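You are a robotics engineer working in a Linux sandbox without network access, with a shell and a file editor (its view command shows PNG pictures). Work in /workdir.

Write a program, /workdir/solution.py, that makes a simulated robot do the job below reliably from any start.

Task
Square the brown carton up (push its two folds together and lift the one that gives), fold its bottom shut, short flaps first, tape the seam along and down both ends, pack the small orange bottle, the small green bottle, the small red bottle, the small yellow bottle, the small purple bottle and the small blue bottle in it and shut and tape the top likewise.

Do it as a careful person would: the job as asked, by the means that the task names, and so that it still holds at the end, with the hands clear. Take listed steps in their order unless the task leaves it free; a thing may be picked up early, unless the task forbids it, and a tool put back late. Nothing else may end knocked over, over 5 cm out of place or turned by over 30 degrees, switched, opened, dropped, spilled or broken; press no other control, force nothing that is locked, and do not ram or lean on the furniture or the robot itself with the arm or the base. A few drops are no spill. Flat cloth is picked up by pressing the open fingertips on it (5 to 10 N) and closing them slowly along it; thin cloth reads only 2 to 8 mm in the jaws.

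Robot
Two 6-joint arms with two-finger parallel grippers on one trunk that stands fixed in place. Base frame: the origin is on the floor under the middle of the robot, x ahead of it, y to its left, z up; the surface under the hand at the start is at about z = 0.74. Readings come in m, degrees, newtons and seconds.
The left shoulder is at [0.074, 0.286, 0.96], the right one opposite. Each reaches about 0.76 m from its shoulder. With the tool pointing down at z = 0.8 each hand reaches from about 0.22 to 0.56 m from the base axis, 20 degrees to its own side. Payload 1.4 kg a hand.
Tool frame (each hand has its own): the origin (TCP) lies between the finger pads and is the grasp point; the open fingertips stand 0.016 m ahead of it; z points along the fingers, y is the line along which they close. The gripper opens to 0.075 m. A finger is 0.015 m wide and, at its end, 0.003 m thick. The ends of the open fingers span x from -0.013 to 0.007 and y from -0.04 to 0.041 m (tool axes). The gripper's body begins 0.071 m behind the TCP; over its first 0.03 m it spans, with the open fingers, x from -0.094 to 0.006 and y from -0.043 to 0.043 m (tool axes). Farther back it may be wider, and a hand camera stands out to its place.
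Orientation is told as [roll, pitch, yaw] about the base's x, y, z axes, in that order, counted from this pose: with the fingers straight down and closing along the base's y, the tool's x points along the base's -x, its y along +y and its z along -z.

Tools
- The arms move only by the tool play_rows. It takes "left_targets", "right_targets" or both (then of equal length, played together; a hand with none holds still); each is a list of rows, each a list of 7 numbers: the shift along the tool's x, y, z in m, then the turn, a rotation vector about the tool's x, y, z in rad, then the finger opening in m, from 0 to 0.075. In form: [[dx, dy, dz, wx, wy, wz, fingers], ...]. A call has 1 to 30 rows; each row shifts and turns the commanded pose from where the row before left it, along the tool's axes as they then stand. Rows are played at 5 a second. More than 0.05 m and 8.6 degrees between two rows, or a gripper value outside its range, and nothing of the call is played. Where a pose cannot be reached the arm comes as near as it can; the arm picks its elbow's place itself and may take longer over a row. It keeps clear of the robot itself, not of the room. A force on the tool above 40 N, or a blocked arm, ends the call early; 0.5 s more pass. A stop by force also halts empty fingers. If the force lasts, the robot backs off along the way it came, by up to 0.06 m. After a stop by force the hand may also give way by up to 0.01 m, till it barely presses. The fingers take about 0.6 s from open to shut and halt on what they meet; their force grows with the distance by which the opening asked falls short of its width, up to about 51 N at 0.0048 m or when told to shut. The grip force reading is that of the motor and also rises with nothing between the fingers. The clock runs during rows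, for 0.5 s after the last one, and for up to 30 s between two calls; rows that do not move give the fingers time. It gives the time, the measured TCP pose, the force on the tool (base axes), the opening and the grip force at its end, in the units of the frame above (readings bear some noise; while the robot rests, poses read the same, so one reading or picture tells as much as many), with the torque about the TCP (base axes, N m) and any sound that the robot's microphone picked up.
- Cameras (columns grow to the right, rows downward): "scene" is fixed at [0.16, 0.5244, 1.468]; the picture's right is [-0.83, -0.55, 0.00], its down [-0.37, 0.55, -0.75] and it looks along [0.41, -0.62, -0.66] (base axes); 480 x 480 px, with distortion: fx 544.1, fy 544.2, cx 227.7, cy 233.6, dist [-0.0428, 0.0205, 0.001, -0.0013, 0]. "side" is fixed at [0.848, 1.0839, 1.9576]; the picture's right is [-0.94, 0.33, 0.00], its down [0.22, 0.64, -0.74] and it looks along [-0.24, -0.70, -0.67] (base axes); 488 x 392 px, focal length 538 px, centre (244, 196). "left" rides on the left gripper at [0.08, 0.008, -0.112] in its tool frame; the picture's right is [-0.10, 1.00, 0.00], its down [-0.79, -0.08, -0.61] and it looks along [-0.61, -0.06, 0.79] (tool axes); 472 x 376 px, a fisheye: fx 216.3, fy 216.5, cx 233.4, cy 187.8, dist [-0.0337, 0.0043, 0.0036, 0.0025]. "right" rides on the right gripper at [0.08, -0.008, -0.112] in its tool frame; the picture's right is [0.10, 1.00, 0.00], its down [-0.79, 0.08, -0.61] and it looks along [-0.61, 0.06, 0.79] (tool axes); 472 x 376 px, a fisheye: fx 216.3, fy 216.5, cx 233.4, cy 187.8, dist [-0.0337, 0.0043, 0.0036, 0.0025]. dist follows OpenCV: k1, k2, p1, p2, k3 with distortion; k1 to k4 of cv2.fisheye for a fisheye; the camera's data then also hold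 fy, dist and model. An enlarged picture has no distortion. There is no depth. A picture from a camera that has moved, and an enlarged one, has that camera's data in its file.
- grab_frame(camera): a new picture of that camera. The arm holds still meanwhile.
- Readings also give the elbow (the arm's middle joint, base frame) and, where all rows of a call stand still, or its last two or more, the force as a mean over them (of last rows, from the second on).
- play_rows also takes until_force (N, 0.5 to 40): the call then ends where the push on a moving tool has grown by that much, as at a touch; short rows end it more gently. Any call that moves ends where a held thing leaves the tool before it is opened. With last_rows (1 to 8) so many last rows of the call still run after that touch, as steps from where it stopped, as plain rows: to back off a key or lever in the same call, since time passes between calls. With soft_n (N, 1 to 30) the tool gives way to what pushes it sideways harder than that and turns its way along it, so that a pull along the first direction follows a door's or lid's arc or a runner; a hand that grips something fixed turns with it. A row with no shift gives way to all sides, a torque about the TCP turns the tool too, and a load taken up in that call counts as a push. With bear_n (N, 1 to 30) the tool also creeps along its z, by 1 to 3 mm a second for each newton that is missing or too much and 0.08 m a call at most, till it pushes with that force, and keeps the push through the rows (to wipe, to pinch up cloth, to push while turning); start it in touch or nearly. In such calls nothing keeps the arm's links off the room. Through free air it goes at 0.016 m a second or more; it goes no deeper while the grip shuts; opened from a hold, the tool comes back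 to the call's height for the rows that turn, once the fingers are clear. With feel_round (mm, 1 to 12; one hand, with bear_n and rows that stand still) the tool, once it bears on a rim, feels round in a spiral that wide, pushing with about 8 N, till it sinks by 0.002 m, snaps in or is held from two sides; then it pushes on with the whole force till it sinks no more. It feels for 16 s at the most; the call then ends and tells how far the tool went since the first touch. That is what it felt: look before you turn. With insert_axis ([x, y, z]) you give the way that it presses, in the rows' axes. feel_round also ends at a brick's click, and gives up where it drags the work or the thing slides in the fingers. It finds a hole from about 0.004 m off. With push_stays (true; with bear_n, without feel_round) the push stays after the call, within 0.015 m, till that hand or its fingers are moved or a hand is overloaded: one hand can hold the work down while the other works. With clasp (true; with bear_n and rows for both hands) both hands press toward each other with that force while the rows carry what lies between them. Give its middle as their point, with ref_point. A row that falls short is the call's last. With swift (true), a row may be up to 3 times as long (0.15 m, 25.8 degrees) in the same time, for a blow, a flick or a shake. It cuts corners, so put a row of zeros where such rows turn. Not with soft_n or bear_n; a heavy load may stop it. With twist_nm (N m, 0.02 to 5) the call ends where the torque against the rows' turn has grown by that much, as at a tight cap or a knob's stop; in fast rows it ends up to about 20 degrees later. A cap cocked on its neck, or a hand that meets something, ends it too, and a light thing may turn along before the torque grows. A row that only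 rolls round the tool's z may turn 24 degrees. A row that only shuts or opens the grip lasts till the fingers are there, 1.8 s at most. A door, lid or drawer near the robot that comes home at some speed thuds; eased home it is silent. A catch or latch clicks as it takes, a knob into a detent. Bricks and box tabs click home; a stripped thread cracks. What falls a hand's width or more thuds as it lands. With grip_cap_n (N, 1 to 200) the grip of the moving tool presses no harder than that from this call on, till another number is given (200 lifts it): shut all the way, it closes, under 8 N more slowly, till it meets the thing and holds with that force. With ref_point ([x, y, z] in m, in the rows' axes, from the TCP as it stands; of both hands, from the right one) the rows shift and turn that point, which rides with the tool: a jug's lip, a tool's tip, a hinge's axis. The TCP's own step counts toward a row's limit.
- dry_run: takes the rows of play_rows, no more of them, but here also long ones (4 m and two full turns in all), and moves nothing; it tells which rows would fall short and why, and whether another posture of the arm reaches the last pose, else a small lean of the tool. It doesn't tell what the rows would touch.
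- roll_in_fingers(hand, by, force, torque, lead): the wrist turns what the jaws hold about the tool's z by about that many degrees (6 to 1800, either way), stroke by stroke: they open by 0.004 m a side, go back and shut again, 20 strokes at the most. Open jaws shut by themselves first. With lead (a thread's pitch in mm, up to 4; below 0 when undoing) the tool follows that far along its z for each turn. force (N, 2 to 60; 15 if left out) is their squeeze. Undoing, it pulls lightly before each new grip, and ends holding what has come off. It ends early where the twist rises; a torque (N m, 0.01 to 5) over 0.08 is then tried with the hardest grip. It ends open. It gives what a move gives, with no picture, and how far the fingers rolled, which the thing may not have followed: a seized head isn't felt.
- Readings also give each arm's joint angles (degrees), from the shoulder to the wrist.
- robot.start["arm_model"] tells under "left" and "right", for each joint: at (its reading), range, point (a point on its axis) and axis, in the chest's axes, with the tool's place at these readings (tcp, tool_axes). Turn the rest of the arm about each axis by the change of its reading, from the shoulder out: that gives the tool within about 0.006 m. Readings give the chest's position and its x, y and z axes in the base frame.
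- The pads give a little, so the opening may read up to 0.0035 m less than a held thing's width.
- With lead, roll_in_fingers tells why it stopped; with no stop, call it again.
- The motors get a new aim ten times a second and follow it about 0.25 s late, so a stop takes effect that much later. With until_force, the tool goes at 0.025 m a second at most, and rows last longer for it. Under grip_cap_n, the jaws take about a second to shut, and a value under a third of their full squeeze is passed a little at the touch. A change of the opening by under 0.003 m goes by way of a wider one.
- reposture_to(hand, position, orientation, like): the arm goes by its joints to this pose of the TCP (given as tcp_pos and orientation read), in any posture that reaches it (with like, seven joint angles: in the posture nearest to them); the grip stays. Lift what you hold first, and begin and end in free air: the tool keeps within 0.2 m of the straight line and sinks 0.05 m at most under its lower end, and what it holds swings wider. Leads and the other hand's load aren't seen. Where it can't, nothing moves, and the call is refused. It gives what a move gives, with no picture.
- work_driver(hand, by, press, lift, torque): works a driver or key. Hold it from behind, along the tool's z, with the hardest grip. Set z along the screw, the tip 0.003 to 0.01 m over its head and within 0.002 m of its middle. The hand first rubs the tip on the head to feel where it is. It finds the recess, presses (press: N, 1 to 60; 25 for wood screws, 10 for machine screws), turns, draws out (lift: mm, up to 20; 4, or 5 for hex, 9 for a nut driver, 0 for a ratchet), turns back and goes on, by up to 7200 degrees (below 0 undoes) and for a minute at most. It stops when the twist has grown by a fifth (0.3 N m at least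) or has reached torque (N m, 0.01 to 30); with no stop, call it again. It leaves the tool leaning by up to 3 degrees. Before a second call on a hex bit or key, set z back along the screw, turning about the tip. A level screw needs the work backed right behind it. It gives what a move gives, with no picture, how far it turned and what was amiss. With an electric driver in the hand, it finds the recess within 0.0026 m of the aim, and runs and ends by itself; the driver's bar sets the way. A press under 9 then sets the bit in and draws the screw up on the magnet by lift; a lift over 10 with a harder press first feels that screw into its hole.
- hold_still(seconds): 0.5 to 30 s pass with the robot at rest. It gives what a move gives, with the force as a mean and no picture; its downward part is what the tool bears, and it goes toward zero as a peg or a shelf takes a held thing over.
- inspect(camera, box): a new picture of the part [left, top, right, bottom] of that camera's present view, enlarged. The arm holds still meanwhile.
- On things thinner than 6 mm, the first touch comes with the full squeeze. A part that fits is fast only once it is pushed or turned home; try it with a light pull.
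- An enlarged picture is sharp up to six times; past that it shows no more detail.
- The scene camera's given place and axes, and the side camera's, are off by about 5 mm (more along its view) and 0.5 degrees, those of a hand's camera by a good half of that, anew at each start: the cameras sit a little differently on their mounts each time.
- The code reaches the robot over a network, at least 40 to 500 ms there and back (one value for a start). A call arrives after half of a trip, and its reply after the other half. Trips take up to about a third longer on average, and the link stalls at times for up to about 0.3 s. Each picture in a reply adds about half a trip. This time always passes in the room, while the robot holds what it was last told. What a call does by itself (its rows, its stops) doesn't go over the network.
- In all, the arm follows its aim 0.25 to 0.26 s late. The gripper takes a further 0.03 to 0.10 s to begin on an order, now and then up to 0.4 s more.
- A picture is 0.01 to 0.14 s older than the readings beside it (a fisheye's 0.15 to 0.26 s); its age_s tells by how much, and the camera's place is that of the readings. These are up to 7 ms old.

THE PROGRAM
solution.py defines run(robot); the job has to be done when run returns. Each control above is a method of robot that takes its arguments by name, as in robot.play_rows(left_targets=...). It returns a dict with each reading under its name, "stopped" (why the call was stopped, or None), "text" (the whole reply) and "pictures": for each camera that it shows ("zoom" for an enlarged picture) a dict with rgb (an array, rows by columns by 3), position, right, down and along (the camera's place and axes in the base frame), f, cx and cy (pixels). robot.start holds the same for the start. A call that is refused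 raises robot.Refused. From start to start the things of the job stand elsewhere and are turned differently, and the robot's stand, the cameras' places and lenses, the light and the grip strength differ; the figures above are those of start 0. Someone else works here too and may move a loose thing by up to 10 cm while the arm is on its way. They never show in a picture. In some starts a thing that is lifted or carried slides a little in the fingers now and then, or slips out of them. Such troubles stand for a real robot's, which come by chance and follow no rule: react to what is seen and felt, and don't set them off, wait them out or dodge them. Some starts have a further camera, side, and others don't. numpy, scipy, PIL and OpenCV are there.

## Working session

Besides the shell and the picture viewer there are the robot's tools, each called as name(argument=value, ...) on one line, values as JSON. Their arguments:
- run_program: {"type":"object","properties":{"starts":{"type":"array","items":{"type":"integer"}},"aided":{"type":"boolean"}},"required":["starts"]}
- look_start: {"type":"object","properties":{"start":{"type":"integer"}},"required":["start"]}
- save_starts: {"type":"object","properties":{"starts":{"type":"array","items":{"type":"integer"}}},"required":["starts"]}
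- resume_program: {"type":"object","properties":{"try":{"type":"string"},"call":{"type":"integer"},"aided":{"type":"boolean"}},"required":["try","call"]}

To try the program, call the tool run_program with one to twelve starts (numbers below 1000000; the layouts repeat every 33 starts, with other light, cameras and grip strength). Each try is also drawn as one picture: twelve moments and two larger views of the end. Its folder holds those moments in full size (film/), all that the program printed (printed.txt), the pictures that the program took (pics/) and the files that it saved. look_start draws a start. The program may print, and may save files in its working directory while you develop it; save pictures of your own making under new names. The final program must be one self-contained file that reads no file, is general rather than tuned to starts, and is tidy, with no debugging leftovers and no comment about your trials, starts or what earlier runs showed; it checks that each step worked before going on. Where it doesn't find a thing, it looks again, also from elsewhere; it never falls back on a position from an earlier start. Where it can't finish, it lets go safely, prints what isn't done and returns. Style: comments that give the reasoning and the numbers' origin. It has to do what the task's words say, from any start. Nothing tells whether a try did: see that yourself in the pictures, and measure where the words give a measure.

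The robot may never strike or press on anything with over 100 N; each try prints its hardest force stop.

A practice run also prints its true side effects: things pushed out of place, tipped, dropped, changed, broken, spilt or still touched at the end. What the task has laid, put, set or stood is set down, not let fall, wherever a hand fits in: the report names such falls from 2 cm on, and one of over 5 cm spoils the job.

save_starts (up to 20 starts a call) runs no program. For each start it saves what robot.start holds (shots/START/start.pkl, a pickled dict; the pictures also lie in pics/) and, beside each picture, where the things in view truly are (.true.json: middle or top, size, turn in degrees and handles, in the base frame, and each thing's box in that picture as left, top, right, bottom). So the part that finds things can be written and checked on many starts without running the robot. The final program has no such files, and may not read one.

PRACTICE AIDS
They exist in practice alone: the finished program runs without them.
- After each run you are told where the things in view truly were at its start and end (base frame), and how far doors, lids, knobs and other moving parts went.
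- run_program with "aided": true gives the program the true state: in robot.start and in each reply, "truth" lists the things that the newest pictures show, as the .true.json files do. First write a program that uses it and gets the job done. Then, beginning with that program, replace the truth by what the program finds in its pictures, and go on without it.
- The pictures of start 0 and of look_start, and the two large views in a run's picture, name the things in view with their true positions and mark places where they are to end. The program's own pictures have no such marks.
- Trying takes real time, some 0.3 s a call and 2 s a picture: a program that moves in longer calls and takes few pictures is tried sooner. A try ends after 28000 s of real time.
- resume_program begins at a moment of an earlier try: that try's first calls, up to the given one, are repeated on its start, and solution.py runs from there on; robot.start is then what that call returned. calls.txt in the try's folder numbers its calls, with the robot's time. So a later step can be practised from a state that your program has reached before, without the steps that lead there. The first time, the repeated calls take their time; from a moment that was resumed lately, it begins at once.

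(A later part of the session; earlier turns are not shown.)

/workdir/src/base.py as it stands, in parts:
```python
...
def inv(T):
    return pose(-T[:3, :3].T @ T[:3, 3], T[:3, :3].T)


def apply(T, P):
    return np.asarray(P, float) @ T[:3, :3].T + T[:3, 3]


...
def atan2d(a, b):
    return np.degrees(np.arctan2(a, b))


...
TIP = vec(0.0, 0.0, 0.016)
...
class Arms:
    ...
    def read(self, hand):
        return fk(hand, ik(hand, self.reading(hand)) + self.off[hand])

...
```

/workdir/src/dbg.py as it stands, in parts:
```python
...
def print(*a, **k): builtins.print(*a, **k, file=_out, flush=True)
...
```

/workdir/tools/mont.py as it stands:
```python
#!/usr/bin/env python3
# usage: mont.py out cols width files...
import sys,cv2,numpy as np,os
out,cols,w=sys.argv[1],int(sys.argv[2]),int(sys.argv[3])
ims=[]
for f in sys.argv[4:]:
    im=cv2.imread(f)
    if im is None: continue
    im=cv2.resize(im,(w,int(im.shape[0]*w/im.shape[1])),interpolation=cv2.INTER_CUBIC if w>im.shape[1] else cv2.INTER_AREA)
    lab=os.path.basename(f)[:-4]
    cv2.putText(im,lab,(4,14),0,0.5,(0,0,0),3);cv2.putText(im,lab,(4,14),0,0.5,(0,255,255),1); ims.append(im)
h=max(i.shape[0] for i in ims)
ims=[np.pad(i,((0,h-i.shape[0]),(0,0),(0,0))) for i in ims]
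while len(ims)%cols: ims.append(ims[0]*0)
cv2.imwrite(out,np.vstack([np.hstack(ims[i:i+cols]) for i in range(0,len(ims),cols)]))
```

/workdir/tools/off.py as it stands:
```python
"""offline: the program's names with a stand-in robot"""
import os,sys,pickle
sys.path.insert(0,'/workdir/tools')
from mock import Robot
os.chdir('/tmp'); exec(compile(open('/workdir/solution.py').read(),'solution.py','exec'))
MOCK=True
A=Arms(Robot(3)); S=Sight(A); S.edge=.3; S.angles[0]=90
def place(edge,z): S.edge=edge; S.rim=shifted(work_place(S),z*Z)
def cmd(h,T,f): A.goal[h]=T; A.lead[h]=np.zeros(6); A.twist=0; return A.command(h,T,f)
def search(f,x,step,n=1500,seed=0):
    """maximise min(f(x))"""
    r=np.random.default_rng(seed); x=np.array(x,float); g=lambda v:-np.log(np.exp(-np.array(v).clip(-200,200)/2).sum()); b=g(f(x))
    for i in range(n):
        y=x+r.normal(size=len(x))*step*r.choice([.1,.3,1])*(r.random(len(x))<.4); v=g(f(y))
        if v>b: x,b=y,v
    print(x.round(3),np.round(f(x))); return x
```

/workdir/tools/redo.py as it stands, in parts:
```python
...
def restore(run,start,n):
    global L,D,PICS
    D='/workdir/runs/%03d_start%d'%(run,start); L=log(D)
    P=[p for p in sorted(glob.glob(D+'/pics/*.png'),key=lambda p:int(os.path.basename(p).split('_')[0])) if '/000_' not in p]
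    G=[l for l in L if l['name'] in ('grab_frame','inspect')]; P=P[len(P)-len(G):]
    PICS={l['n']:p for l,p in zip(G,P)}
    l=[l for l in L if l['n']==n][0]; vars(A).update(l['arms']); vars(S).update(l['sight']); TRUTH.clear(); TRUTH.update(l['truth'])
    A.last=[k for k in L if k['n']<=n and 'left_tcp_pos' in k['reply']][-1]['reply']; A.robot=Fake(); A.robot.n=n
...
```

run_program(starts=[3,10,26,7], aided=true)

```text
start 3: the program ran to its end; ended at 727 s after 407 calls; force stops 0; side effects: none; picture: runs/054_start3/film.png
truly, at the start (base frame, m): brown carton middle [0.443, 0.08, 0.742], turned -65.0 degrees; small orange bottle middle [0.549, -0.158, 0.793], turned -54.0 degrees; brown carton inside top [0.392, 0.056, 0.798], turned -65.0 degrees; small green bottle middle [0.452, -0.307, 0.793], turned 34.0 degrees; small red bottle middle [0.367, -0.152, 0.793], turned -164.0 degrees; small yellow bottle middle [0.565, -0.275, 0.793], turned -114.0 degrees; small purple bottle middle [0.635, 0.003, 0.793], turned 58.0 degrees; small blue bottle middle [0.345, -0.218, 0.793], turned 79.0 degrees; brown carton back bottom flap middle [0.407, -0.058, 0.749], turned to 0.0 degrees (shut 90.0, open 0.0); folded blue t-shirt middle [0.445, 0.615, 0.771], turned -179.0 degrees; folded white t-shirt middle [0.451, 0.61, 0.75], turned 179.0 degrees; blue tape gun middle [0.522, 0.313, 0.769], turned 7.0 degrees; brown carton back wall middle [0.49, -0.019, 0.749], turned to 178.0 degrees (shut 90.0, open 0.0); brown carton front bottom flap middle [0.361, 0.042, 0.742], turned to 0.0 degrees (shut 90.0, open 0.0); brown carton left bottom flap middle [0.354, 0.066, 0.748], turned to 0.0 degrees (shut 90.0, open 0.0); brown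 carton left wall middle [0.433, 0.103, 0.748], turned to 2.0 degrees (shut 90.0, open 0.0)
truly, at the end (base frame, m): brown carton middle [0.41, 0.15, 0.858], turned -169.0 degrees; small orange bottle middle [0.485, -0.239, 0.793], turned -63.0 degrees; brown carton inside top [0.421, 0.094, 0.915], turned -169.0 degrees; small green bottle middle [0.452, -0.307, 0.793], turned 34.0 degrees; small red bottle middle [0.351, -0.311, 0.793], turned 168.0 degrees; small yellow bottle middle [0.565, -0.275, 0.793], turned -114.0 degrees; small purple bottle middle [0.564, -0.2, 0.793], turned 41.0 degrees; small blue bottle middle [0.335, -0.241, 0.793], turned 75.0 degrees; blue tape gun middle [0.336, 0.319, 0.769], turned 66.0 degrees; folded blue t-shirt middle [0.445, 0.615, 0.771], turned -179.0 degrees; folded white t-shirt middle [0.451, 0.61, 0.75], turned 179.0 degrees; brown carton back bottom flap middle [0.433, 0.039, 0.949], turned to 1.7 degrees (shut 90.0, open 0.0)
truly, parts that move: brown carton back bottom flap turns from 90 (shut) to 0 (open) degrees: 0 at the start, -110.7 to 34.9 on the way, 1.7 at the end; brown carton back wall turns from 90 (shut) to 0 (open) degrees: 178 at the start, 46.2 to 178 on the way, 89.3 at the end; brown carton front bottom flap turns from 90 (shut) to 0 (open) degrees: 0 at the start, -2.5 to 0.3 on the way, 0.1 at the end; brown carton left bottom flap turns from 90 (shut) to 0 (open) degrees: 0 at the start, 0 to 106.6 on the way, 62.5 at the end; brown carton left wall turns from 90 (shut) to 0 (open) degrees: 2 at the start, 2 to 133.8 on the way, 90.2 at the end; brown carton back top flap turns from 90 (shut) to 0 (open) degrees: 0 at the start, -1.2 to 1.3 on the way, -0.1 at the end; brown carton left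 top flap turns from 90 (shut) to 0 (open) degrees: 0 at the start, -0.7 to 0 on the way, -0.6 at the end; brown carton front top flap turns from 90 (shut) to 0 (open) degrees: 0 at the start, -0.3 to 8.5 on the way, 1.5 at the end

start 10: the program ran to its end; ended at 1395 s after 789 calls; force stops 0; side effects: none; picture: runs/054_start10/film.png
truly, at the start (base frame, m): brown carton middle [0.536, 0.027, 0.742], turned -130.0 degrees; small orange bottle middle [0.378, -0.214, 0.793], turned 158.0 degrees; brown carton inside top [0.492, 0.063, 0.798], turned -130.0 degrees; small green bottle middle [0.381, -0.367, 0.793], turned 158.0 degrees; small red bottle middle [0.292, -0.386, 0.793], turned 53.0 degrees; small yellow bottle middle [0.564, -0.264, 0.793], turned 179.0 degrees; small purple bottle middle [0.453, -0.334, 0.793], turned -114.0 degrees; small blue bottle middle [0.578, -0.334, 0.793], turned -149.0 degrees; brown carton back bottom flap middle [0.396, 0.0, 0.749], turned to 0.0 degrees (shut 90.0, open 0.0); brown carton right wall middle [0.45, -0.078, 0.744], turned to 2.0 degrees (shut 90.0, open 0.0); brown carton back wall middle [0.466, -0.058, 0.749], turned to 178.0 degrees (shut 90.0, open 0.0); brown carton front bottom flap middle [0.466, 0.084, 0.742], turned to 0.0 degrees (shut 90.0, open 0.0); brown carton left bottom flap middle [0.485, 0.101, 0.748], turned to 0.0 degrees (shut 90.0, open 0.0); brown carton left wall middle [0.552, 0.046, 0.748], turned to 2.0 degrees (shut 90.0, open 0.0); brown carton back top flap middle [0.536, -0.116, 0.749], turned to 0.0 degrees (shut 90.0, open 0.0); blue tape gun middle [0.479, 0.251, 0.769], turned 4.0 degrees
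truly, at the end (base frame, m): brown carton middle [0.376, 0.077, 0.804], turned 24.0 degrees; brown carton inside top [0.399, 0.026, 0.748], turned 24.0 degrees; small green bottle middle [0.459, 0.04, 0.801], turned -82.0 degrees; small red bottle middle [0.339, 0.024, 0.801], turned 101.0 degrees; small yellow bottle middle [0.368, -0.014, 0.801], turned -180.0 degrees; small blue bottle middle [0.414, 0.005, 0.797], turned -37.0 degrees; folded blue t-shirt middle [0.391, 0.535, 0.771], turned -176.0 degrees; folded white t-shirt middle [0.401, 0.511, 0.75], turned 179.0 degrees; brown carton left top flap middle [0.352, 0.006, 0.863], turned to 89.9 degrees (shut 90.0, open 0.0); brown carton left wall middle [0.327, -0.007, 0.804], turned to 86.5 degrees (shut 90.0, open 0.0); brown carton back top flap middle [0.417, 0.002, 0.867], turned to 90.3 degrees (shut 90.0, open 0.0); brown carton back wall middle [0.428, -0.023, 0.804], turned to 93.5 degrees (shut 90.0, open 0.0)
truly, parts that move: brown carton back bottom flap turns from 90 (shut) to 0 (open) degrees: 0 at the start, -117.6 to 90.4 on the way, 90 at the end; brown carton right wall turns from 90 (shut) to 0 (open) degrees: 2 at the start, 2 to 135 on the way, 86.5 at the end; brown carton back wall turns from 90 (shut) to 0 (open) degrees: 178 at the start, 45 to 178 on the way, 93.5 at the end; brown carton front bottom flap turns from 90 (shut) to 0 (open) degrees: 0 at the start, -0.5 to 90.4 on the way, 90 at the end; brown carton left bottom flap turns from 90 (shut) to 0 (open) degrees: 0 at the start, 0 to 110.2 on the way, 89.6 at the end; brown carton left wall turns from 90 (shut) to 0 (open) degrees: 2 at the start, 2 to 135 on the way, 86.5 at the end; brown carton back top flap turns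 from 90 (shut) to 0 (open) degrees: 0 at the start, -10.9 to 90.4 on the way, 90.3 at the end; brown carton right bottom flap turns from 90 (shut) to 0 (open) degrees: -0 at the start, -0 to 110.8 on the way, 89.6 at the end

start 26: the program ran to its end; ended at 1630 s after 864 calls; force stops 1, the hardest at 40 N; side effects: none; picture: runs/054_start26/film.png
truly, at the start (base frame, m): brown carton middle [0.453, 0.131, 0.742], turned -90.0 degrees; small orange bottle middle [0.37, -0.137, 0.793], turned -54.0 degrees; brown carton inside top [0.397, 0.131, 0.798], turned -90.0 degrees; small green bottle middle [0.567, -0.192, 0.793], turned -57.0 degrees; small red bottle middle [0.482, -0.103, 0.793], turned -4.0 degrees; small yellow bottle middle [0.449, -0.196, 0.793], turned 25.0 degrees; small purple bottle middle [0.359, -0.297, 0.793], turned -174.0 degrees; small blue bottle middle [0.421, -0.268, 0.793], turned 178.0 degrees; brown carton back bottom flap middle [0.363, 0.021, 0.749], turned to 0.0 degrees (shut 90.0, open 0.0); brown carton front bottom flap middle [0.363, 0.131, 0.742], turned to 0.0 degrees (shut 90.0, open 0.0); brown carton left bottom flap middle [0.366, 0.156, 0.748], turned to 0.0 degrees (shut 90.0, open 0.0); brown carton back wall middle [0.454, 0.021, 0.749], turned to 178.0 degrees (shut 90.0, open 0.0); brown carton left wall middle [0.453, 0.156, 0.748], turned to 2.0 degrees (shut 90.0, open 0.0); brown carton back top flap middle [0.545, 0.022, 0.749], turned to 0.0 degrees (shut 90.0, open 0.0); brown carton left top flap middle [0.54, 0.157, 0.748], turned to 0.0 degrees (shut 90.0, open 0.0); brown carton front top flap middle [0.544, 0.131, 0.742], turned to 0.0 degrees (shut 90.0, open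 0.0)
truly, at the end (base frame, m): brown carton middle [0.394, 0.063, 0.805], turned 29.0 degrees; small orange bottle middle [0.399, 0.005, 0.768], turned 146.0 degrees; brown carton inside top [0.421, 0.013, 0.748], turned 29.0 degrees; small green bottle middle [0.475, 0.034, 0.801], turned 26.0 degrees; small red bottle middle [0.494, -0.289, 0.793], turned -21.0 degrees; small yellow bottle middle [0.452, -0.322, 0.793], turned 6.0 degrees; small purple bottle middle [0.359, -0.297, 0.793], turned -174.0 degrees; small blue bottle middle [0.421, -0.268, 0.793], turned 178.0 degrees; blue tape gun middle [0.346, 0.318, 0.769], turned 67.0 degrees; folded blue t-shirt middle [0.445, 0.615, 0.771], turned -179.0 degrees; folded white t-shirt middle [0.451, 0.61, 0.75], turned 179.0 degrees; brown carton left top flap middle [0.352, -0.026, 0.891], turned to -0.7 degrees (shut 90.0, open 0.0); brown carton back top flap middle [0.454, -0.034, 0.895], turned to -1.0 degrees (shut 90.0, open 0.0); brown carton left wall middle [0.352, -0.025, 0.805], turned to 86.8 degrees (shut 90.0, open 0.0); brown carton back wall middle [0.454, -0.033, 0.804], turned to 93.2 degrees (shut 90.0, open 0.0); brown carton left bottom flap middle [0.376, -0.01, 0.746], turned to 89.5 degrees (shut 90.0, open 0.0)
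truly, parts that move: brown carton back bottom flap turns from 90 (shut) to 0 (open) degrees: 0 at the start, -117.6 to 90.5 on the way, 89.8 at the end; brown carton front bottom flap turns from 90 (shut) to 0 (open) degrees: 0 at the start, -1.5 to 90.4 on the way, 89.7 at the end; brown carton left bottom flap turns from 90 (shut) to 0 (open) degrees: 0 at the start, -1.5 to 106.4 on the way, 89.5 at the end; brown carton back wall turns from 90 (shut) to 0 (open) degrees: 178 at the start, 45 to 178 on the way, 93.2 at the end; brown carton left wall turns from 90 (shut) to 0 (open) degrees: 2 at the start, 2 to 135 on the way, 86.8 at the end; brown carton back top flap turns from 90 (shut) to 0 (open) degrees: 0 at the start, -11.1 to 1.6 on the way, -1 at the end; brown carton left top flap turns from 90 (shut) to 0 (open) degrees: 0 at the start, -1.2 to 0 on the way, -0.7 at the end; brown carton front top flap turns from 90 (shut) to 0 (open) degrees: 0 at the start, -7.7 to 11.1 on the way, -1.4 at the end

start 7: the program ran to its end; ended at 500 s after 294 calls; force stops 0; side effects: none; picture: runs/054_start7/film.png
truly, at the start (base frame, m): brown carton middle [0.516, 0.222, 0.742], turned -89.0 degrees; small orange bottle middle [0.537, -0.028, 0.793], turned -47.0 degrees; brown carton inside top [0.46, 0.221, 0.798], turned -89.0 degrees; small green bottle middle [0.524, -0.229, 0.793], turned -102.0 degrees; small red bottle middle [0.485, -0.144, 0.793], turned -139.0 degrees; small yellow bottle middle [0.625, -0.043, 0.793], turned 105.0 degrees; small purple bottle middle [0.587, -0.113, 0.793], turned 99.0 degrees; small blue bottle middle [0.728, -0.116, 0.793], turned 96.0 degrees; brown carton back bottom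 flap middle [0.428, 0.11, 0.749], turned to 0.0 degrees (shut 90.0, open 0.0); brown carton front bottom flap middle [0.425, 0.22, 0.742], turned to 0.0 degrees (shut 90.0, open 0.0); brown carton left bottom flap middle [0.429, 0.245, 0.748], turned to 0.0 degrees (shut 90.0, open 0.0); brown carton back wall middle [0.519, 0.112, 0.749], turned to 178.0 degrees (shut 90.0, open 0.0); brown carton left wall middle [0.516, 0.247, 0.748], turned to 2.0 degrees (shut 90.0, open 0.0); brown carton back top flap middle [0.61, 0.114, 0.749], turned to 0.0 degrees (shut 90.0, open 0.0); brown carton left top flap middle [0.602, 0.249, 0.748], turned to 0.0 degrees (shut 90.0, open 0.0); brown carton front top flap middle [0.607, 0.224, 0.742], turned to 0.0 degrees (shut 90.0, open 0.0)
truly, at the end (base frame, m): brown carton middle [0.556, 0.142, 0.742], turned -92.0 degrees; small orange bottle middle [0.573, -0.318, 0.793], turned -85.0 degrees; brown carton inside top [0.5, 0.144, 0.798], turned -92.0 degrees; small green bottle middle [0.53, -0.276, 0.793], turned -108.0 degrees; small red bottle middle [0.454, -0.278, 0.793], turned -156.0 degrees; small yellow bottle middle [0.571, -0.394, 0.793], turned 69.0 degrees; small purple bottle middle [0.486, -0.351, 0.793], turned 70.0 degrees; small blue bottle middle [0.45, -0.405, 0.793], turned 63.0 degrees
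truly, parts that move: brown carton back bottom flap turns from 90 (shut) to 0 (open) degrees: 0 at the start, -83.7 to 0.4 on the way, -47.9 at the end; brown carton front bottom flap turns from 90 (shut) to 0 (open) degrees: 0 at the start, 0 to 0.2 on the way, 0.1 at the end; brown carton left bottom flap turns from 90 (shut) to 0 (open) degrees: 0 at the start, 0 to 0 on the way, 0 at the end; brown carton back wall turns from 90 (shut) to 0 (open) degrees: 178 at the start, 178 to 178 on the way, 178 at the end; brown carton left wall turns from 90 (shut) to 0 (open) degrees: 2 at the start, 2 to 2 on the way, 2 at the end; brown carton back top flap turns from 90 (shut) to 0 (open) degrees: 0 at the start, -3 to 0 on the way, -1.2 at the end; brown carton left top flap turns from 90 (shut) to 0 (open) degrees: 0 at the start, -1.3 to 0 on the way, -1.2 at the end; brown carton front top flap turns from 90 (shut) to 0 (open) degrees: 0 at the start, 0 to 3.2 on the way, 1.2 at the end
```

```bash
cd /workdir; cat > tools/sum <<'EOF'
#!/bin/bash
# sum run : marks and troubles of all its starts
for d in /workdir/runs/$(printf %03d $1)_start*; do echo "--- $(basename $d)"; grep -E "^==|Trouble|GAVE|CRASH|^!!|Error|   heard|leant|slid" $d/out.txt | sed -E 's/ rip/r/g; s/ snap/S/g' | cut -c1-${2:-130} | awk '/^==/{printf "%s%s ", $2, $3; next} {print}'; echo; done
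EOF
chmod +x tools/sum; tools/sum 54
```

```text
--- 054_start10
0survey@1 1square_up@18 1raised@76 2shut@114    heardrrrrrrrrrrrrrrS
3turn_over@325 4pack@366 5shut@519 !! 530  ["right arm can: row 28 (row 28: the arm would meet the robot's body; short by 0.004 m and 0.0 degrees)"]
Trouble: a pose was out of reach.
   heardrSrrrrrrrrrrrrrrrSrS
6return_gun@748 !! 752  ["left hrm can: row 1 (row 1: the arm would meet the robot's body; short by 0.008 m and 1.0 degrees)"]
Trouble: a pose was out of reach.
7next@789 
--- 054_start26
0survey@1 1square_up@16 !! 184 stopped in row 4 (right hand): the force on the tool passed its limit at 40 N (the readings are from after the stop); th []
Trouble: the force on the tool passed its limit at 40 N (the readings are from after the stop).
1raised@226 2shut@262 Trouble: the flap does not go down.
!! 490 stopped in row 8 (left hand): the arm was blocked; the commanded pose is now the measured one []
!! 491 stopped in row 4 (left hand): the arm was blocked; the commanded pose is now the measured one []
   heardrrSrrrrrrSrSrrrS
3turn_over@537 4pack@582 Trouble: the bottle does not go down.
Trouble: the bottle does not go down.
Trouble: the bottle does not go down.
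Trouble: the bottle does not go down.
GAVE UP

--- 054_start3
0survey@1 1square_up@15 1raised@122 2shut@160 Trouble: the fingertip has slid off its place on the flap.
Trouble: the carton is not to be seen as it should be.
Trouble: the fingertip has slid off its place on the flap.
Trouble: the fingertip has slid off its place on the flap.
GAVE UP

--- 054_start7
0survey@1 1square_up@15 !! 58 stopped in row 1 (right hand): the held thing left the tool; the commanded pose is now the measured one []
Trouble: the held thing left the tool.
!! 162 stopped in row 20 (right hand): the arm was blocked (hand on something outside); the commanded pose is now the measured  []
!! 164 stopped in row 4 (right hand): the arm was blocked (hand on something outside); the commanded pose is now the measured o []
Trouble: the arm was blocked (hand on something outside).
!! 250  ['left hrm can: row 4 (row 4: the arm would meet the other arm; short by 0.006 m and 1.0 degrees)']
Trouble: a pose was out of reach.
!! 285  ['left hrm can: row 4 (row 4: the arm would meet the other arm; short by 0.006 m and 1.0 degrees)']
Trouble: a pose was out of reach.
GAVE UP
```

```bash
cd /workdir; tools/o 54 3 "== 2" 200 | head -42 | sed -E 's/\| C \[([^]]*)\] (y-?[0-9]+) t90/C \1 \2/'
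```

```text
== 2shut @160 t=301
 gun [-.001 .01 . ] 2
lifted #167 | l e(-3 1 -4; 0 1 0) F(-.3 .1 -5.7) w21.9 C .389 .061 .858 y-153 bB-7 W87 | G [.517 .313 .792] y8 t1
put #171 | l e(0 0 0; 0 0 1) F(.2 -.5 1.1) w59.7 C .389 .061 .858 y-153 bB-7 W87
 look#177 sr q0.89 K(.418 .015 .920; -152) 87 0 0 -7 -2 err(5 5 0; 1) [ .3 -.3 .1 -1.6 .2 .1]
 spot#178 scene r(9 8; .95) g(9 9; .92) b(9 4; .88) y(8 11; .93) o(9 7; .90) p(6 10; .89)
 spot#179 right r(5 -1; .95) b(5 0; .91) g(5 2; .89)
 spot#181 right o(11 5; .93) y(8 6; .97) p(8 5; .98)
gripped purple #187 | r e(-0 0 -2; 0 0 0) F(2.5 .4 1.5) w31.6 C .389 .061 .858 y-153 bB-7 W87
 spot purple [ .562 -.191 .845] [ .58 -.195 .74 ] .017
down #191 | r e(-4 0 -1; 0 1 0) F(1.1 -.1 10.4) w31.6 C .389 .061 .858 y-153 bB-7 W87
 spot#195 right y(8 2; .99) p(9 2; 1.00)
 look#198 sl q0.92 K(.418 .015 .920; -153) 87 -1 0 -8 -3 err(5 6 -1; 0) [-1.7 .9 -1.4 2. -.5 1.8]
pinched #201 | l e(1 -2 1; 0 0 0) F(-.3 .6 .9) w2.7 C .391 .058 .859 y-151 bB-7 W88 lB8
 look#205 rs q0.77 K(.423 .014 .920; -150) 88 -1 3 -8 -3 err(5 6 -1; 1) [ .5 -.6 .5 -1.5 .9 .2]
ready 1 #206 | l e(2 -2 1; 0 0 0) F(-.2 1.2 .0) w2.7 | r e(-1 1 -1; -1 0 0) F(-1.9 -.9 -.4) w75.1 C .391 .058 .859 y-151 bB-7 W88 lB8
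 look#209 r q0.65 K(.424 .015 .920; -150) 87 33 3 -8 -3 err(6 7 -1; 1) [ .5 -.6 .6 -1.8 1. .3]
fold 27 24 [27. 26.] #209 | l e(1 -2 0; 0 0 0) F(2.4 3.5 .5) w2.7 | r e(-2 -1 -5; -1 0 0) F(-5.8 -3.8 3.0) w75.1 C .392 .058 .859 y-151 bB-7 W88 lB9 rB37
 look#211 r q0.71 K(.424 .014 .920; -150) 87 72 2 -8 -4 err(6 7 -1; 1) [ .5 -.5 .7 -2.2 1.1 .2]
fold 52 68 [27. 22.] #211 | l e(2 -2 0; 0 0 0) F(3.4 1.9 1.4) w2.7 | r e(-2 -4 -9; -1 1 0) F(-5.3 -3.3 4.3) w75.1 C .392 .058 .859 y-151 bB-7 W88 lB9 rB73
 look#213 r q0.71 K(.423 .013 .920; -150) 86 134 2 -8 -5 err(5 5 -2; 1) [ .5 -.5 .5 -1.7 .9 .1]
fold 95 131 [26. 25.] #213 | l e(3 -1 0; 0 -1 0) F(.6 .9 .3) w2.7 | r e(-6 -5 -13; -2 2 0) F(-.6 -.7 4.7) w75.1 C .392 .058 .859 y-151 bB-7 W88 lB9 rB123
 look#216 l q0.87 K(.423 .016 .920; -149) 87 131 2 -8 -2 err(4 8 0; 2) [-1.6 1. -1.2 2. -.1 1.5]
ready 2 #218 | l e(-1 0 -1; 0 0 0) F(.6 .5 -.9) w74.8 | r e(-6 -5 -14; -2 2 0) F(-.2 -.7 4.0) w75.1 C .392 .058 .858 y-151 bB-7 W88 rB124
 look#222 l q0.85 K(.411 .009 .920; -150) 87 131 38 -8 -1 err(6 6 -1; 1) [-2.1 1.1 -1.2 1.9 -.1 1.8]
fold 30 11 [-10. 31.] #222 | l e(-2 2 -6; 0 1 -1) F(2.9 2.9 .0) w75.1 | r e(-4 1 -11; -1 2 1) F(-4.0 -2.6 2.3) w75.1 C .379 .053 .859 y-151 bB-7 W86 lB11 rB109
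 look#225 l q0.88 K(.410 .008 .920; -149) 87 131 26 -8 0 err(3 6 -2; 3) [-2.1 1.1 -1.3 2. -.2 1.8]
fold 39 23 [-7. 31.] #225 | l e(7 5 -1; 1 0 0) F(3.8 3.7 2.4) w75.1 | r e(-4 1 -11; -1 2 1) F(-3.7 -3.2 3.9) w75.1 C .38 .052 .859 y-152 bB-7 W87 lB24 rB109
 parted 227 2 4
 look#228 l q0.85 K(.409 .008 .920; -150) 87 131 32 -8 0 err(4 6 -2; 2) [-2.2 1. -1.3 2. -.2 1.9]
fold 51 28 [-8. 30.] #228 | l e(9 9 1; 1 -2 0) F(3.3 3.9 5.2) w75.1 | r e(-4 1 -11; -1 2 1) F(-1.3 -1.6 2.6) w75.1 C .38 .052 .859 y-152 bB-7 W87 lB32 rB109
 look#231 l q0.84 K(.411 .008 .920; -150) 87 131 40 -8 0 err(5 7 -1; 2) [-2.1 1. -1.4 2. . 1.8]
fold 56 40 [-9. 29.] #231 | l e(8 9 1; 2 -2 1) F(2.6 2.9 3.3) w75.1 | r e(-4 1 -11; -1 2 1) F(-.9 -.4 1.4) w75.1 C .379 .052 .859 y-152 bB-7 W88 lB41 rB109
 look#234 l q0.84 K(.411 .009 .920; -150) 87 131 55 -8 0 err(6 7 -1; 2) [-2.1 .9 -1.4 2.1 .1 1.9]
fold 68 56 [-10. 27.] #234 | l e(6 8 1; 2 -1 1) F(.9 2.0 5.5) w75.1 | r e(-4 1 -11; -1 2 1) F(.0 -.6 2.1) w75.1 C .379 .052 .858 y-152 bB-7 W88 lB56 rB109
 look#237 l q0.87 K(.411 .009 .920; -150) 85 131 82 -8 0 err(8 9 -1; 2) [-2.1 .8 -1.4 2.1 .1 1.9]
fold 84 79 [-11. 25.] #237 | l e(4 8 -2; 2 -1 1) F(-.6 1.8 4.3) w75.1 | r e(-4 0 -11; -1 2 1) F(-.8 .7 1.1) w75.1 C .379 .052 .858 y-152 bB-7 W88 lB80 rB109
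 look#240 l q0.86 K(.411 .010 .920; -150) 84 131 104 -8 0 err(9 10 0; 2) [-2.1 1. -1.4 2. . 1.9]
fold 95 109 [-11. 23.] #240 | l e(2 5 -4; 2 0 0) F(-.7 1.3 5.5) w74.8 | r e(-4 0 -11; -1 2 1) F(-.9 .0 2.0) w75.1 C .379 .052 .858 y-152 bB-7 W88 lB101 rB109
 look#245 l q0.92 K(.411 .010 .920; -149) 87 130 60 -8 0 err(6 8 0; 3) [-2.1 1.1 -1.3 2.1 -.2 1.9]
ready 2 #247 | l e(1 0 0; 0 0 0) F(1.0 -.9 -.1) w74.8 | r e(-4 0 -12; -1 2 1) F(-1.4 -.2 2.1) w75.1 C .379 .052 .858 y-152 bB-7 W87 lB53 rB109
 look#252 l q0.8 K(.412 .010 .920; -149) 87 130 96 -8 0 err(7 8 -1; 3) [-2. .9 -1.3 2.1 -.2 1.9]
```

```bash
cd /workdir; tools/o 54 3 "look#252" 200 | head -34 | sed -E 's/\| C \[([^]]*)\] (y-?[0-9]+) t90/C \1 \2/' | grep -v spot
```

```text
 look#252 l q0.8 K(.412 .010 .920; -149) 87 130 96 -8 0 err(7 8 -1; 3) [-2. .9 -1.3 2.1 -.2 1.9]
fold 88 94 [-9. 41.] #252 | l e(1 4 -6; 1 0 0) F(-.3 .3 2.4) w74.8 | r e(-4 0 -12; -1 2 1) F(-.7 -.9 2.0) w75.1 C .379 .052 .858 y-152 bB-7 W87 lB92 rB109
 look#255 l q0.82 K(.412 .009 .920; -150) 87 100 100 -8 0 err(7 9 0; 2) [-2. 1. -1.3 1.9 -.1 1.9]
sunk 4 #255 | l e(-1 4 -10; 1 1 0) F(1.2 .0 5.3) w75.1 C .379 .051 .858 y-152 bB-7 W86 lB97 rB98
 look#257 l q0.8 K(.412 .009 .920; -150) 87 100 100 -8 0 err(8 8 0; 2) [-2.1 1. -1.2 1.8 -. 1.9]
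sunk -1 #257 | l e(-2 3 -10; 1 1 0) F(1.7 -1.3 5.9) w75.1 C .379 .051 .858 y-152 bB-7 W86 lB104 rB104
 look#260 r q0.85 K(.403 .004 .920; -153) 85 101 101 -10 0 err(2 5 -1; -1) [ .6 -.7 .3 -.8 .9 1. ]
ready 3 #262 | l e(-2 4 -12; 1 1 0) F(1.1 -.7 4.8) w74.8 | r e(-0 -1 1; 0 0 0) F(1.4 -.8 1.3) C .379 .052 .858 y-152 bB-7 W86 lB106 rB107
 look#266 r q0.78 K(.400 .006 .920; -154) 86 101 101 28 0 err(1 4 0; 1) [ .4 -.7 .2 -.7 1. 1.1]
fold 18 24 [15. 34.] #266 | l e(2 -7 -8; -1 0 -1) F(-1.3 3.2 4.9) w74.8 | r e(-8 3 -6; 0 1 1) F(2.0 -3.4 1.1) C .378 .055 .858 y-155 bB30 W86 lB104 rB102
 look#269 r q0.83 K(.399 .009 .920; -154) 86 102 101 32 -1 err(1 3 0; 1) [ .3 -.6 .2 -.8 .3 1.2]
fold 47 28 [15. 34.] #269 | l e(-1 -3 -10; -1 1 -1) F(-1.3 6.5 8.4) w74.5 | r e(4 -11 1; 1 1 -1) F(2.2 -9.0 9.2) C .377 .058 .858 y-155 bB32 W86 fT4 lB105 rB104
 look#273 r q0.8 K(.389 .026 .920; -157) 85 102 101 115 -2 err(9 -5 0; 1) [-.7 -.5 .2 -.8 .9 .9]
fold 56 -137 [19. 16.] #273 | l e(-3 0 0; 0 1 0) F(.1 -.5 -1.2) w74.8 | r e(-11 -11 -34; -6 3 0) F(-2.3 -.1 -.3) C .362 .085 .858 y-158 bB6 W87 lB63 rB86
Trouble: the fingertip has slid off its place on the flap.
end #273 | l e(-3 0 0; 0 1 0) F(.1 -.5 -1.2) w74.8 | r e(-11 -11 -34; -6 3 0) F(-2.3 -.1 -.3) C .362 .085 .858 y-158 bB6 W87 lB63 rB86
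 refind None .59 .65
 look#282 s q0.65 K(.386 .038 .920; -158) 88 98 79 -138 -2 err(4 4 0; 1)
 look#287 slr q0.75 K(.385 .039 .920; -159) 86 96 78 -139 -3 err(6 6 0; 0) [-1.5 1.1 -1.3 1.6 -.5 1.5] [-.1 .2 -.2 -1.2 -.2 .4]
 look#294 sr q0.68 K(.385 .039 .920; -158) 86 93 76 -140 -2 err(5 5 0; 1) [-.1 .2 -.3 -1.4 -. -.3]
 look#301 slr q0.76 K(.385 .038 .920; -157) 86 92 75 -140 -1 err(5 4 0; 2) [-1.6 1.1 -1. 1.7 -.1 1.7] [ . .3 -.5 -1.5 .5 -.2]
clasped #303 | l e(-1 1 1; 0 0 0) F(-5.1 6.4 3.7) w74.8 | r e(1 -2 0; 0 0 0) F(2.8 -6.4 2.1) C .362 .089 .858 y-158 bB5 W87 lB63 rB85
rolled #307 | l e(-1 2 0; 0 0 0) F(-3.0 4.8 .7) w74.8 | r e(1 -2 0; -1 0 0) F(-.7 -2.9 .3) C .389 .071 .858 y-156 bB5 W87 lB63 rB85
 refind None .79 .79
 look#312 slr q0.79 K(.415 .023 .920; -155) 86 91 75 -141 -1 err(5 5 -1; 1) [-1.5 1. -1. 1.8 -.6 1.6] [ .4 .4 -.6 -1.5 .5 .1]
 refind right .28 .31
 refind scene .28 .18
 look#316 rs q0.28 K(.415 .023 .920; -155) 86 91 75 -141 -1 err(21 7 -1; 10) [ .4 .4 -.6 -1.5 .5 .1]
Trouble: the carton is not to be seen as it should be.
end #316 | l e(-0 0 5; 0 -1 -1) F(.8 -.4 -.8) w74.8 | r e(10 7 15; 3 -3 -1) F(1.0 -1.1 4.1) w74.8 C .373 .068 .859 y-165 bB3 W87 lB63 rB111
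 refind None .66 .69
```

```bash
cd /workdir; d=runs/054_start3; python3 tools/mont.py v/a.png 3 470 $d/L205_right.png $d/L209_right.png $d/L211_right.png $d/L213_right.png $d/L222_left.png $d/L240_left.png
```

```text
(no output)
```

View /workdir/v/a.png

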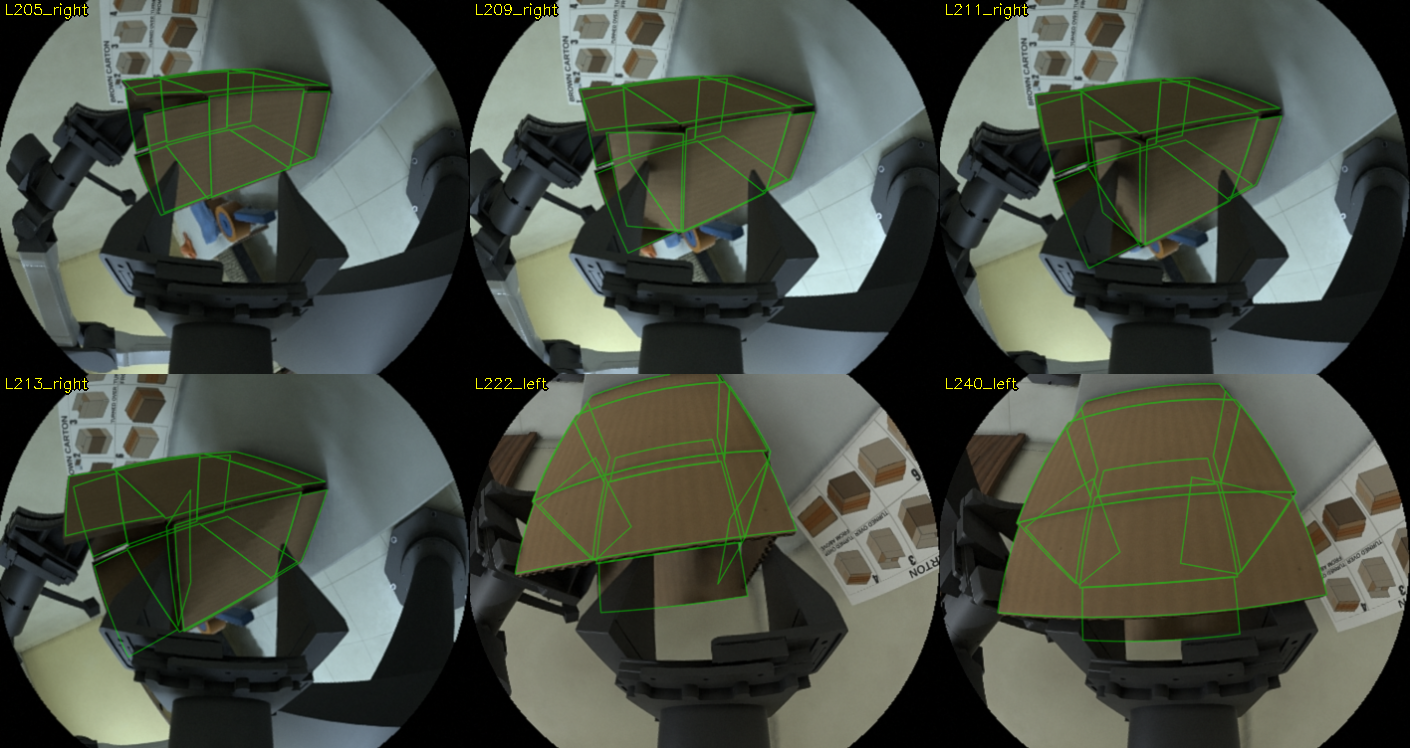

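```bash
cd /workdir; for s in 10 26; do echo --- $s; tools/o 54 $s "== 2" 200 | grep -A7 -E "^sunk" | grep -E "^(sunk|ready 3|fold|Trou)" | sed -E 's/\| C \[([^]]*)\] (y-?[0-9]+) t90//'; done
```

```text
--- 10
sunk 5 #192 | l e(1 5 -10; 1 0 0) F(.1 .2 5.5) w74.9  bB-10 W86 lB97 rB98
sunk 1 #194 | l e(1 5 -7; 1 0 0) F(.4 -.5 5.9) w74.9  bB-10 W86 lB101 rB102
ready 3 #199 | l e(0 5 -10; 1 1 0) F(.8 -.1 5.7) w74.9 | r e(0 -1 -1; 0 0 0) F(1.4 -.1 .3)  bB-10 W86 lB105 rB105
fold 14 26 [14. 38.] #203 | l e(2 -5 -9; -1 0 -1) F(-1.6 1.9 4.0) w74.9 | r e(-8 5 -5; 0 1 1) F(1.0 -2.9 .1)  bB34 W86 lB106 rB105
fold 47 35 [12. 37.] #206 | l e(0 0 -11; 0 0 -1) F(-.5 5.0 7.3) w74.9 | r e(4 -8 0; 0 1 -1) F(3.1 -8.0 9.7)  bB39 W86 fT3 lB108 rB107
sunk 8 #613 | l e(3 2 0; 0 0 0) F(-1.2 .3 5.3) w74.9  bB90 W86 fB90 lT92 rT94
sunk 5 #615 | l e(3 1 3; 0 -1 0) F(-1.0 1.2 13.0) w74.9  bB90 W86 fB90 lT95 rT98
sunk 5 #617 | l e(3 1 8; 0 -1 0) F(-1.5 1.2 14.6) w74.9  bB90 W86 fB90 lT96 rT98
sunk 5 #619 | l e(3 1 14; 0 -1 0) F(-3.3 2.7 17.6) w74.9  bB90 W86 fB90 lT96 rT98
ready 3 #625 | l e(3 1 20; 0 -2 0) F(-4.6 2.0 18.0) w74.9 | r e(1 0 0; 0 0 0) F(2.6 -.3 -.1)  W86 fB90 lT97 rT98
fold 24 14 [14. 37.] #630 | l e(3 -1 20; -1 -2 0) F(-7.0 6.5 18.9) w74.9 | r e(-0 -3 -2; 0 1 0) F(.6 -7.3 4.0)  bT21 W86 fB90 lT97 rT98
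fold 42 38 [12. 34.] #633 | l e(3 -1 20; -1 -2 0) F(-6.8 6.0 18.0) w74.5 | r e(3 -7 -3; -1 0 -1) F(-.2 -7.5 5.6)  bT44 W86 fB90 lT97 rT98
--- 26
sunk 4 #343 | l e(3 5 -4; 1 0 0) F(.4 1.2 4.2) w75.0  bB-9 W86 lB97 rB96
sunk -3 #345 | l e(2 3 -6; 1 0 0) F(.3 -.7 5.1) w75.0  bB-9 W86 lB106 rB104
sunk -1 #347 | l e(-3 7 -7; 2 1 0) F(.0 1.0 1.1) w75.0 | C [.396 .072 .858] y-156 t89 bB-9 W86 lB104 rB103
ready 3 #352 | l e(-4 7 -5; 2 1 0) F(.0 -.1 2.0) w75.0 | r e(1 -1 -1; 0 0 0) F(1.7 -.1 -.8) | C [.396 .072 .858] y-156 t89 bB-9 W86 lB102 rB102
fold 18 21 [14. 32.] #356 | l e(-1 -3 -2; 0 0 -1) F(-.9 3.0 2.6) w74.9 | r e(-11 3 -7; 0 3 1) F(-.4 -4.9 1.9)  bB24 W88 lB99 rB96
fold 47 26 [14. 30.] #359 | l e(-3 4 -2; 0 1 -1) F(-.3 5.3 4.2) w74.9 | r e(3 -9 1; 0 2 -1) F(-.2 -9.9 9.1)  bB24 W88 fT7 lB98 rB96
sunk 1 #412 | l e(-2 3 -10; 1 1 0) F(.3 -.4 3.7) w75.0  bB6 W86 lB100 rB99
ready 3 #416 | l e(-2 3 -11; 1 1 0) F(.6 -.4 4.4) w75.0 | r e(-1 0 -2; 0 0 0) F(.9 .1 1.0)  bB6 W86 lB102 rB100
fold 32 40 [14. 32.] #420 | l e(-3 -2 -10; 0 1 0) F(-.3 2.7 4.9) w75.0 | r e(-3 -1 -8; -1 1 0) F(-.6 -5.2 3.2)  bB48 W86 lB102 rB99
fold 47 42 [12. 32.] #423 | l e(-3 -1 -11; 0 1 0) F(-1.9 3.2 4.8) w75.0 | r e(1 -5 -2; -1 1 -1) F(-2.7 -6.7 6.6)  bB49 W86 lB102 rB100
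```

```bash
cd /workdir; ls runs/054_start26/pics | sed -n '1,3p;100,103p'; cat tools/redo.py; d=runs/054_start26; python3 tools/mont.py v/a.png 3 470 $d/L347_left.png $d/L352_right.png $d/L359_right.png $d/L412_left.png $d/L416_right.png $d/L423_right.png
```

```text
000_left.json
000_left.png
000_right.json
220_left.png
221_right.json
221_right.png
229_scene.json
"""offline: restore(run,start,n) sets A,S to the state at call n; pics(...) feeds saved pictures"""
exec(open('/workdir/tools/off.py').read()); MOCK=False
import glob
from an import log
from cam import load
class Fake:
    def __init__(s): s.n=0; s.q={}
    def grab_frame(s,camera): return {'pictures':{camera:load(s.q[camera])}}
def restore(run,start,n):
    global L,D,PICS
    D='/workdir/runs/%03d_start%d'%(run,start); L=log(D)
    P=[p for p in sorted(glob.glob(D+'/pics/*.png'),key=lambda p:int(os.path.basename(p).split('_')[0])) if '/000_' not in p]
    G=[l for l in L if l['name'] in ('grab_frame','inspect')]; P=P[len(P)-len(G):]
    PICS={l['n']:p for l,p in zip(G,P)}
    l=[l for l in L if l['n']==n][0]; vars(A).update(l['arms']); vars(S).update(l['sight']); TRUTH.clear(); TRUTH.update(l['truth'])
    A.last=[k for k in L if k['n']<=n and 'left_tcp_pos' in k['reply']][-1]['reply']; A.robot=Fake(); A.robot.n=n
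def pics(*ns):
    A.robot.q={PICS[n].split('_')[-1][:-4]:PICS[n] for n in ns}; return list(A.robot.q)[ WARN:0@0.013] global loadsave.cpp:275 findDecoder imread_('runs/054_start26/L352_right.png'): can't open/read file: check file path/integrity
[ WARN:0@0.022] global loadsave.cpp:275 findDecoder imread_('runs/054_start26/L416_right.png'): can't open/read file: check file path/integrity
```

View /workdir/v/a.png

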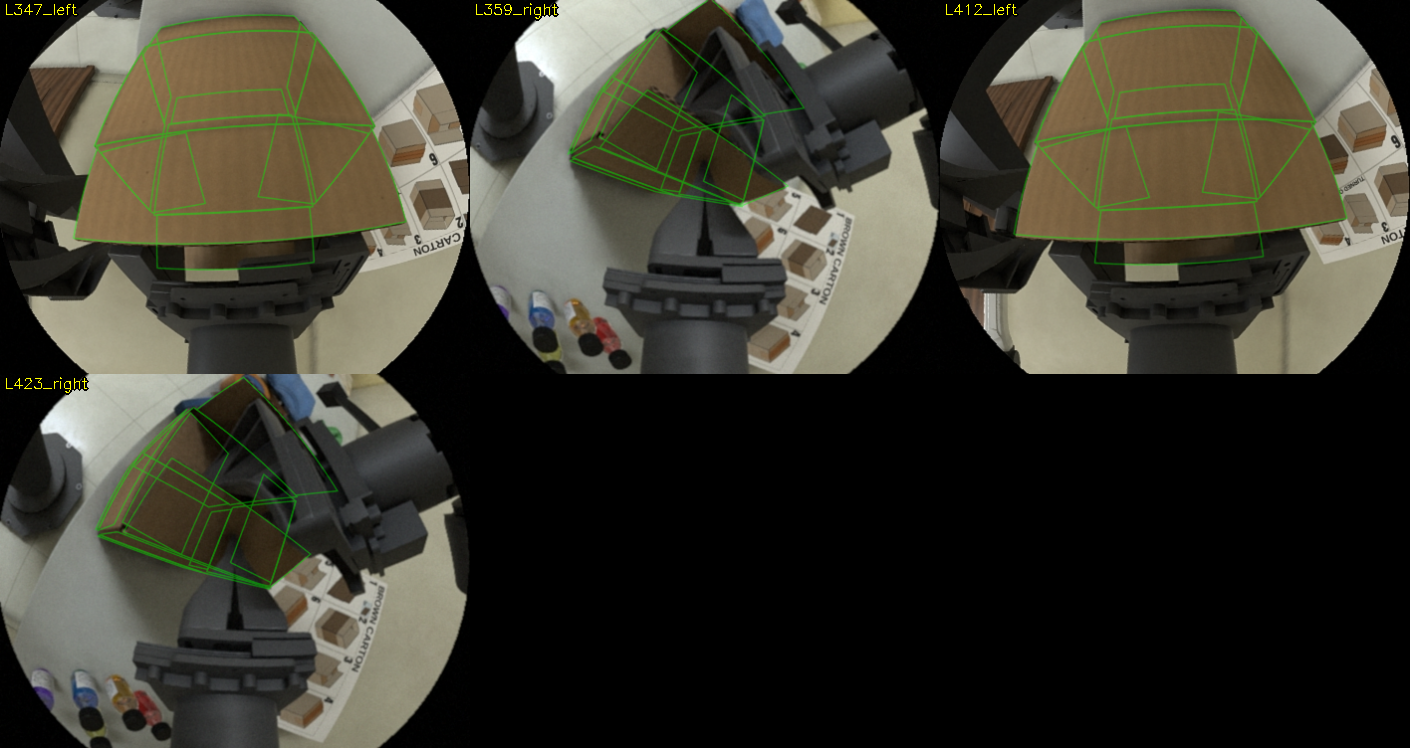

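```bash
cd /workdir/tools; cat > /tmp/a.py <<'EOF'
exec(open('/workdir/tools/redo.py').read())
for run,st,ns in ((54,26,(341,344,346,348,353,357,360,413,417,421,424)),(54,3,(253,256,258,263,267,270)),(54,10,(193,195,200,204,207,612,614,620,634))):
    for n in ns:
        restore(run,st,n)
        T=inv(S.rim)@A.read('left'); print(st,n,(apply(T,TIP)*1000).round(),'lean',round(atan2d(T[1,2],-T[2,2])), 'yaw', round(atan2d(T[1,1],T[0,1])),'goal',(apply(inv(S.rim)@A.goal['left'],TIP)*1000).round(), A.push['left'].round(1))
    if st==26: P=[PICS[359],PICS[423]]
    if st==3: P+=[PICS[269]]
    if st==10: P+=[PICS[206]]
ims=[cv2.resize((np.clip(cv2.imread(p)[0:240,130:430]/255.,0,1)**0.6*255).astype(np.uint8),None,fx=2.2,fy=2.2,interpolation=cv2.INTER_CUBIC) for p in P]
cv2.imwrite('/workdir/v/a.png',np.vstack([np.hstack(ims[:2]),np.hstack(ims[2:])]))
EOF
PYTHONPATH=. python3 /tmp/a.py
```

```text
Traceback (most recent call last):
  File "/tmp/a.py", line 1, in <module>
    exec(open('/workdir/tools/redo.py').read())
    ~~~~^^^^^^^^^^^^^^^^^^^^^^^^^^^^^^^^^^^^^^^
  File "<string>", line 2, in <module>
  File "<string>", line 4, in <module>
  File "/workdir/tools/mock.py", line 3, in <module>
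    from an import *
  File "/workdir/tools/an.py", line 3, in <module>
    from base import *
  File "/workdir/src/base.py", line 3, in <module>
    import cv2
ModuleNotFoundError: No module named 'cv2'
```

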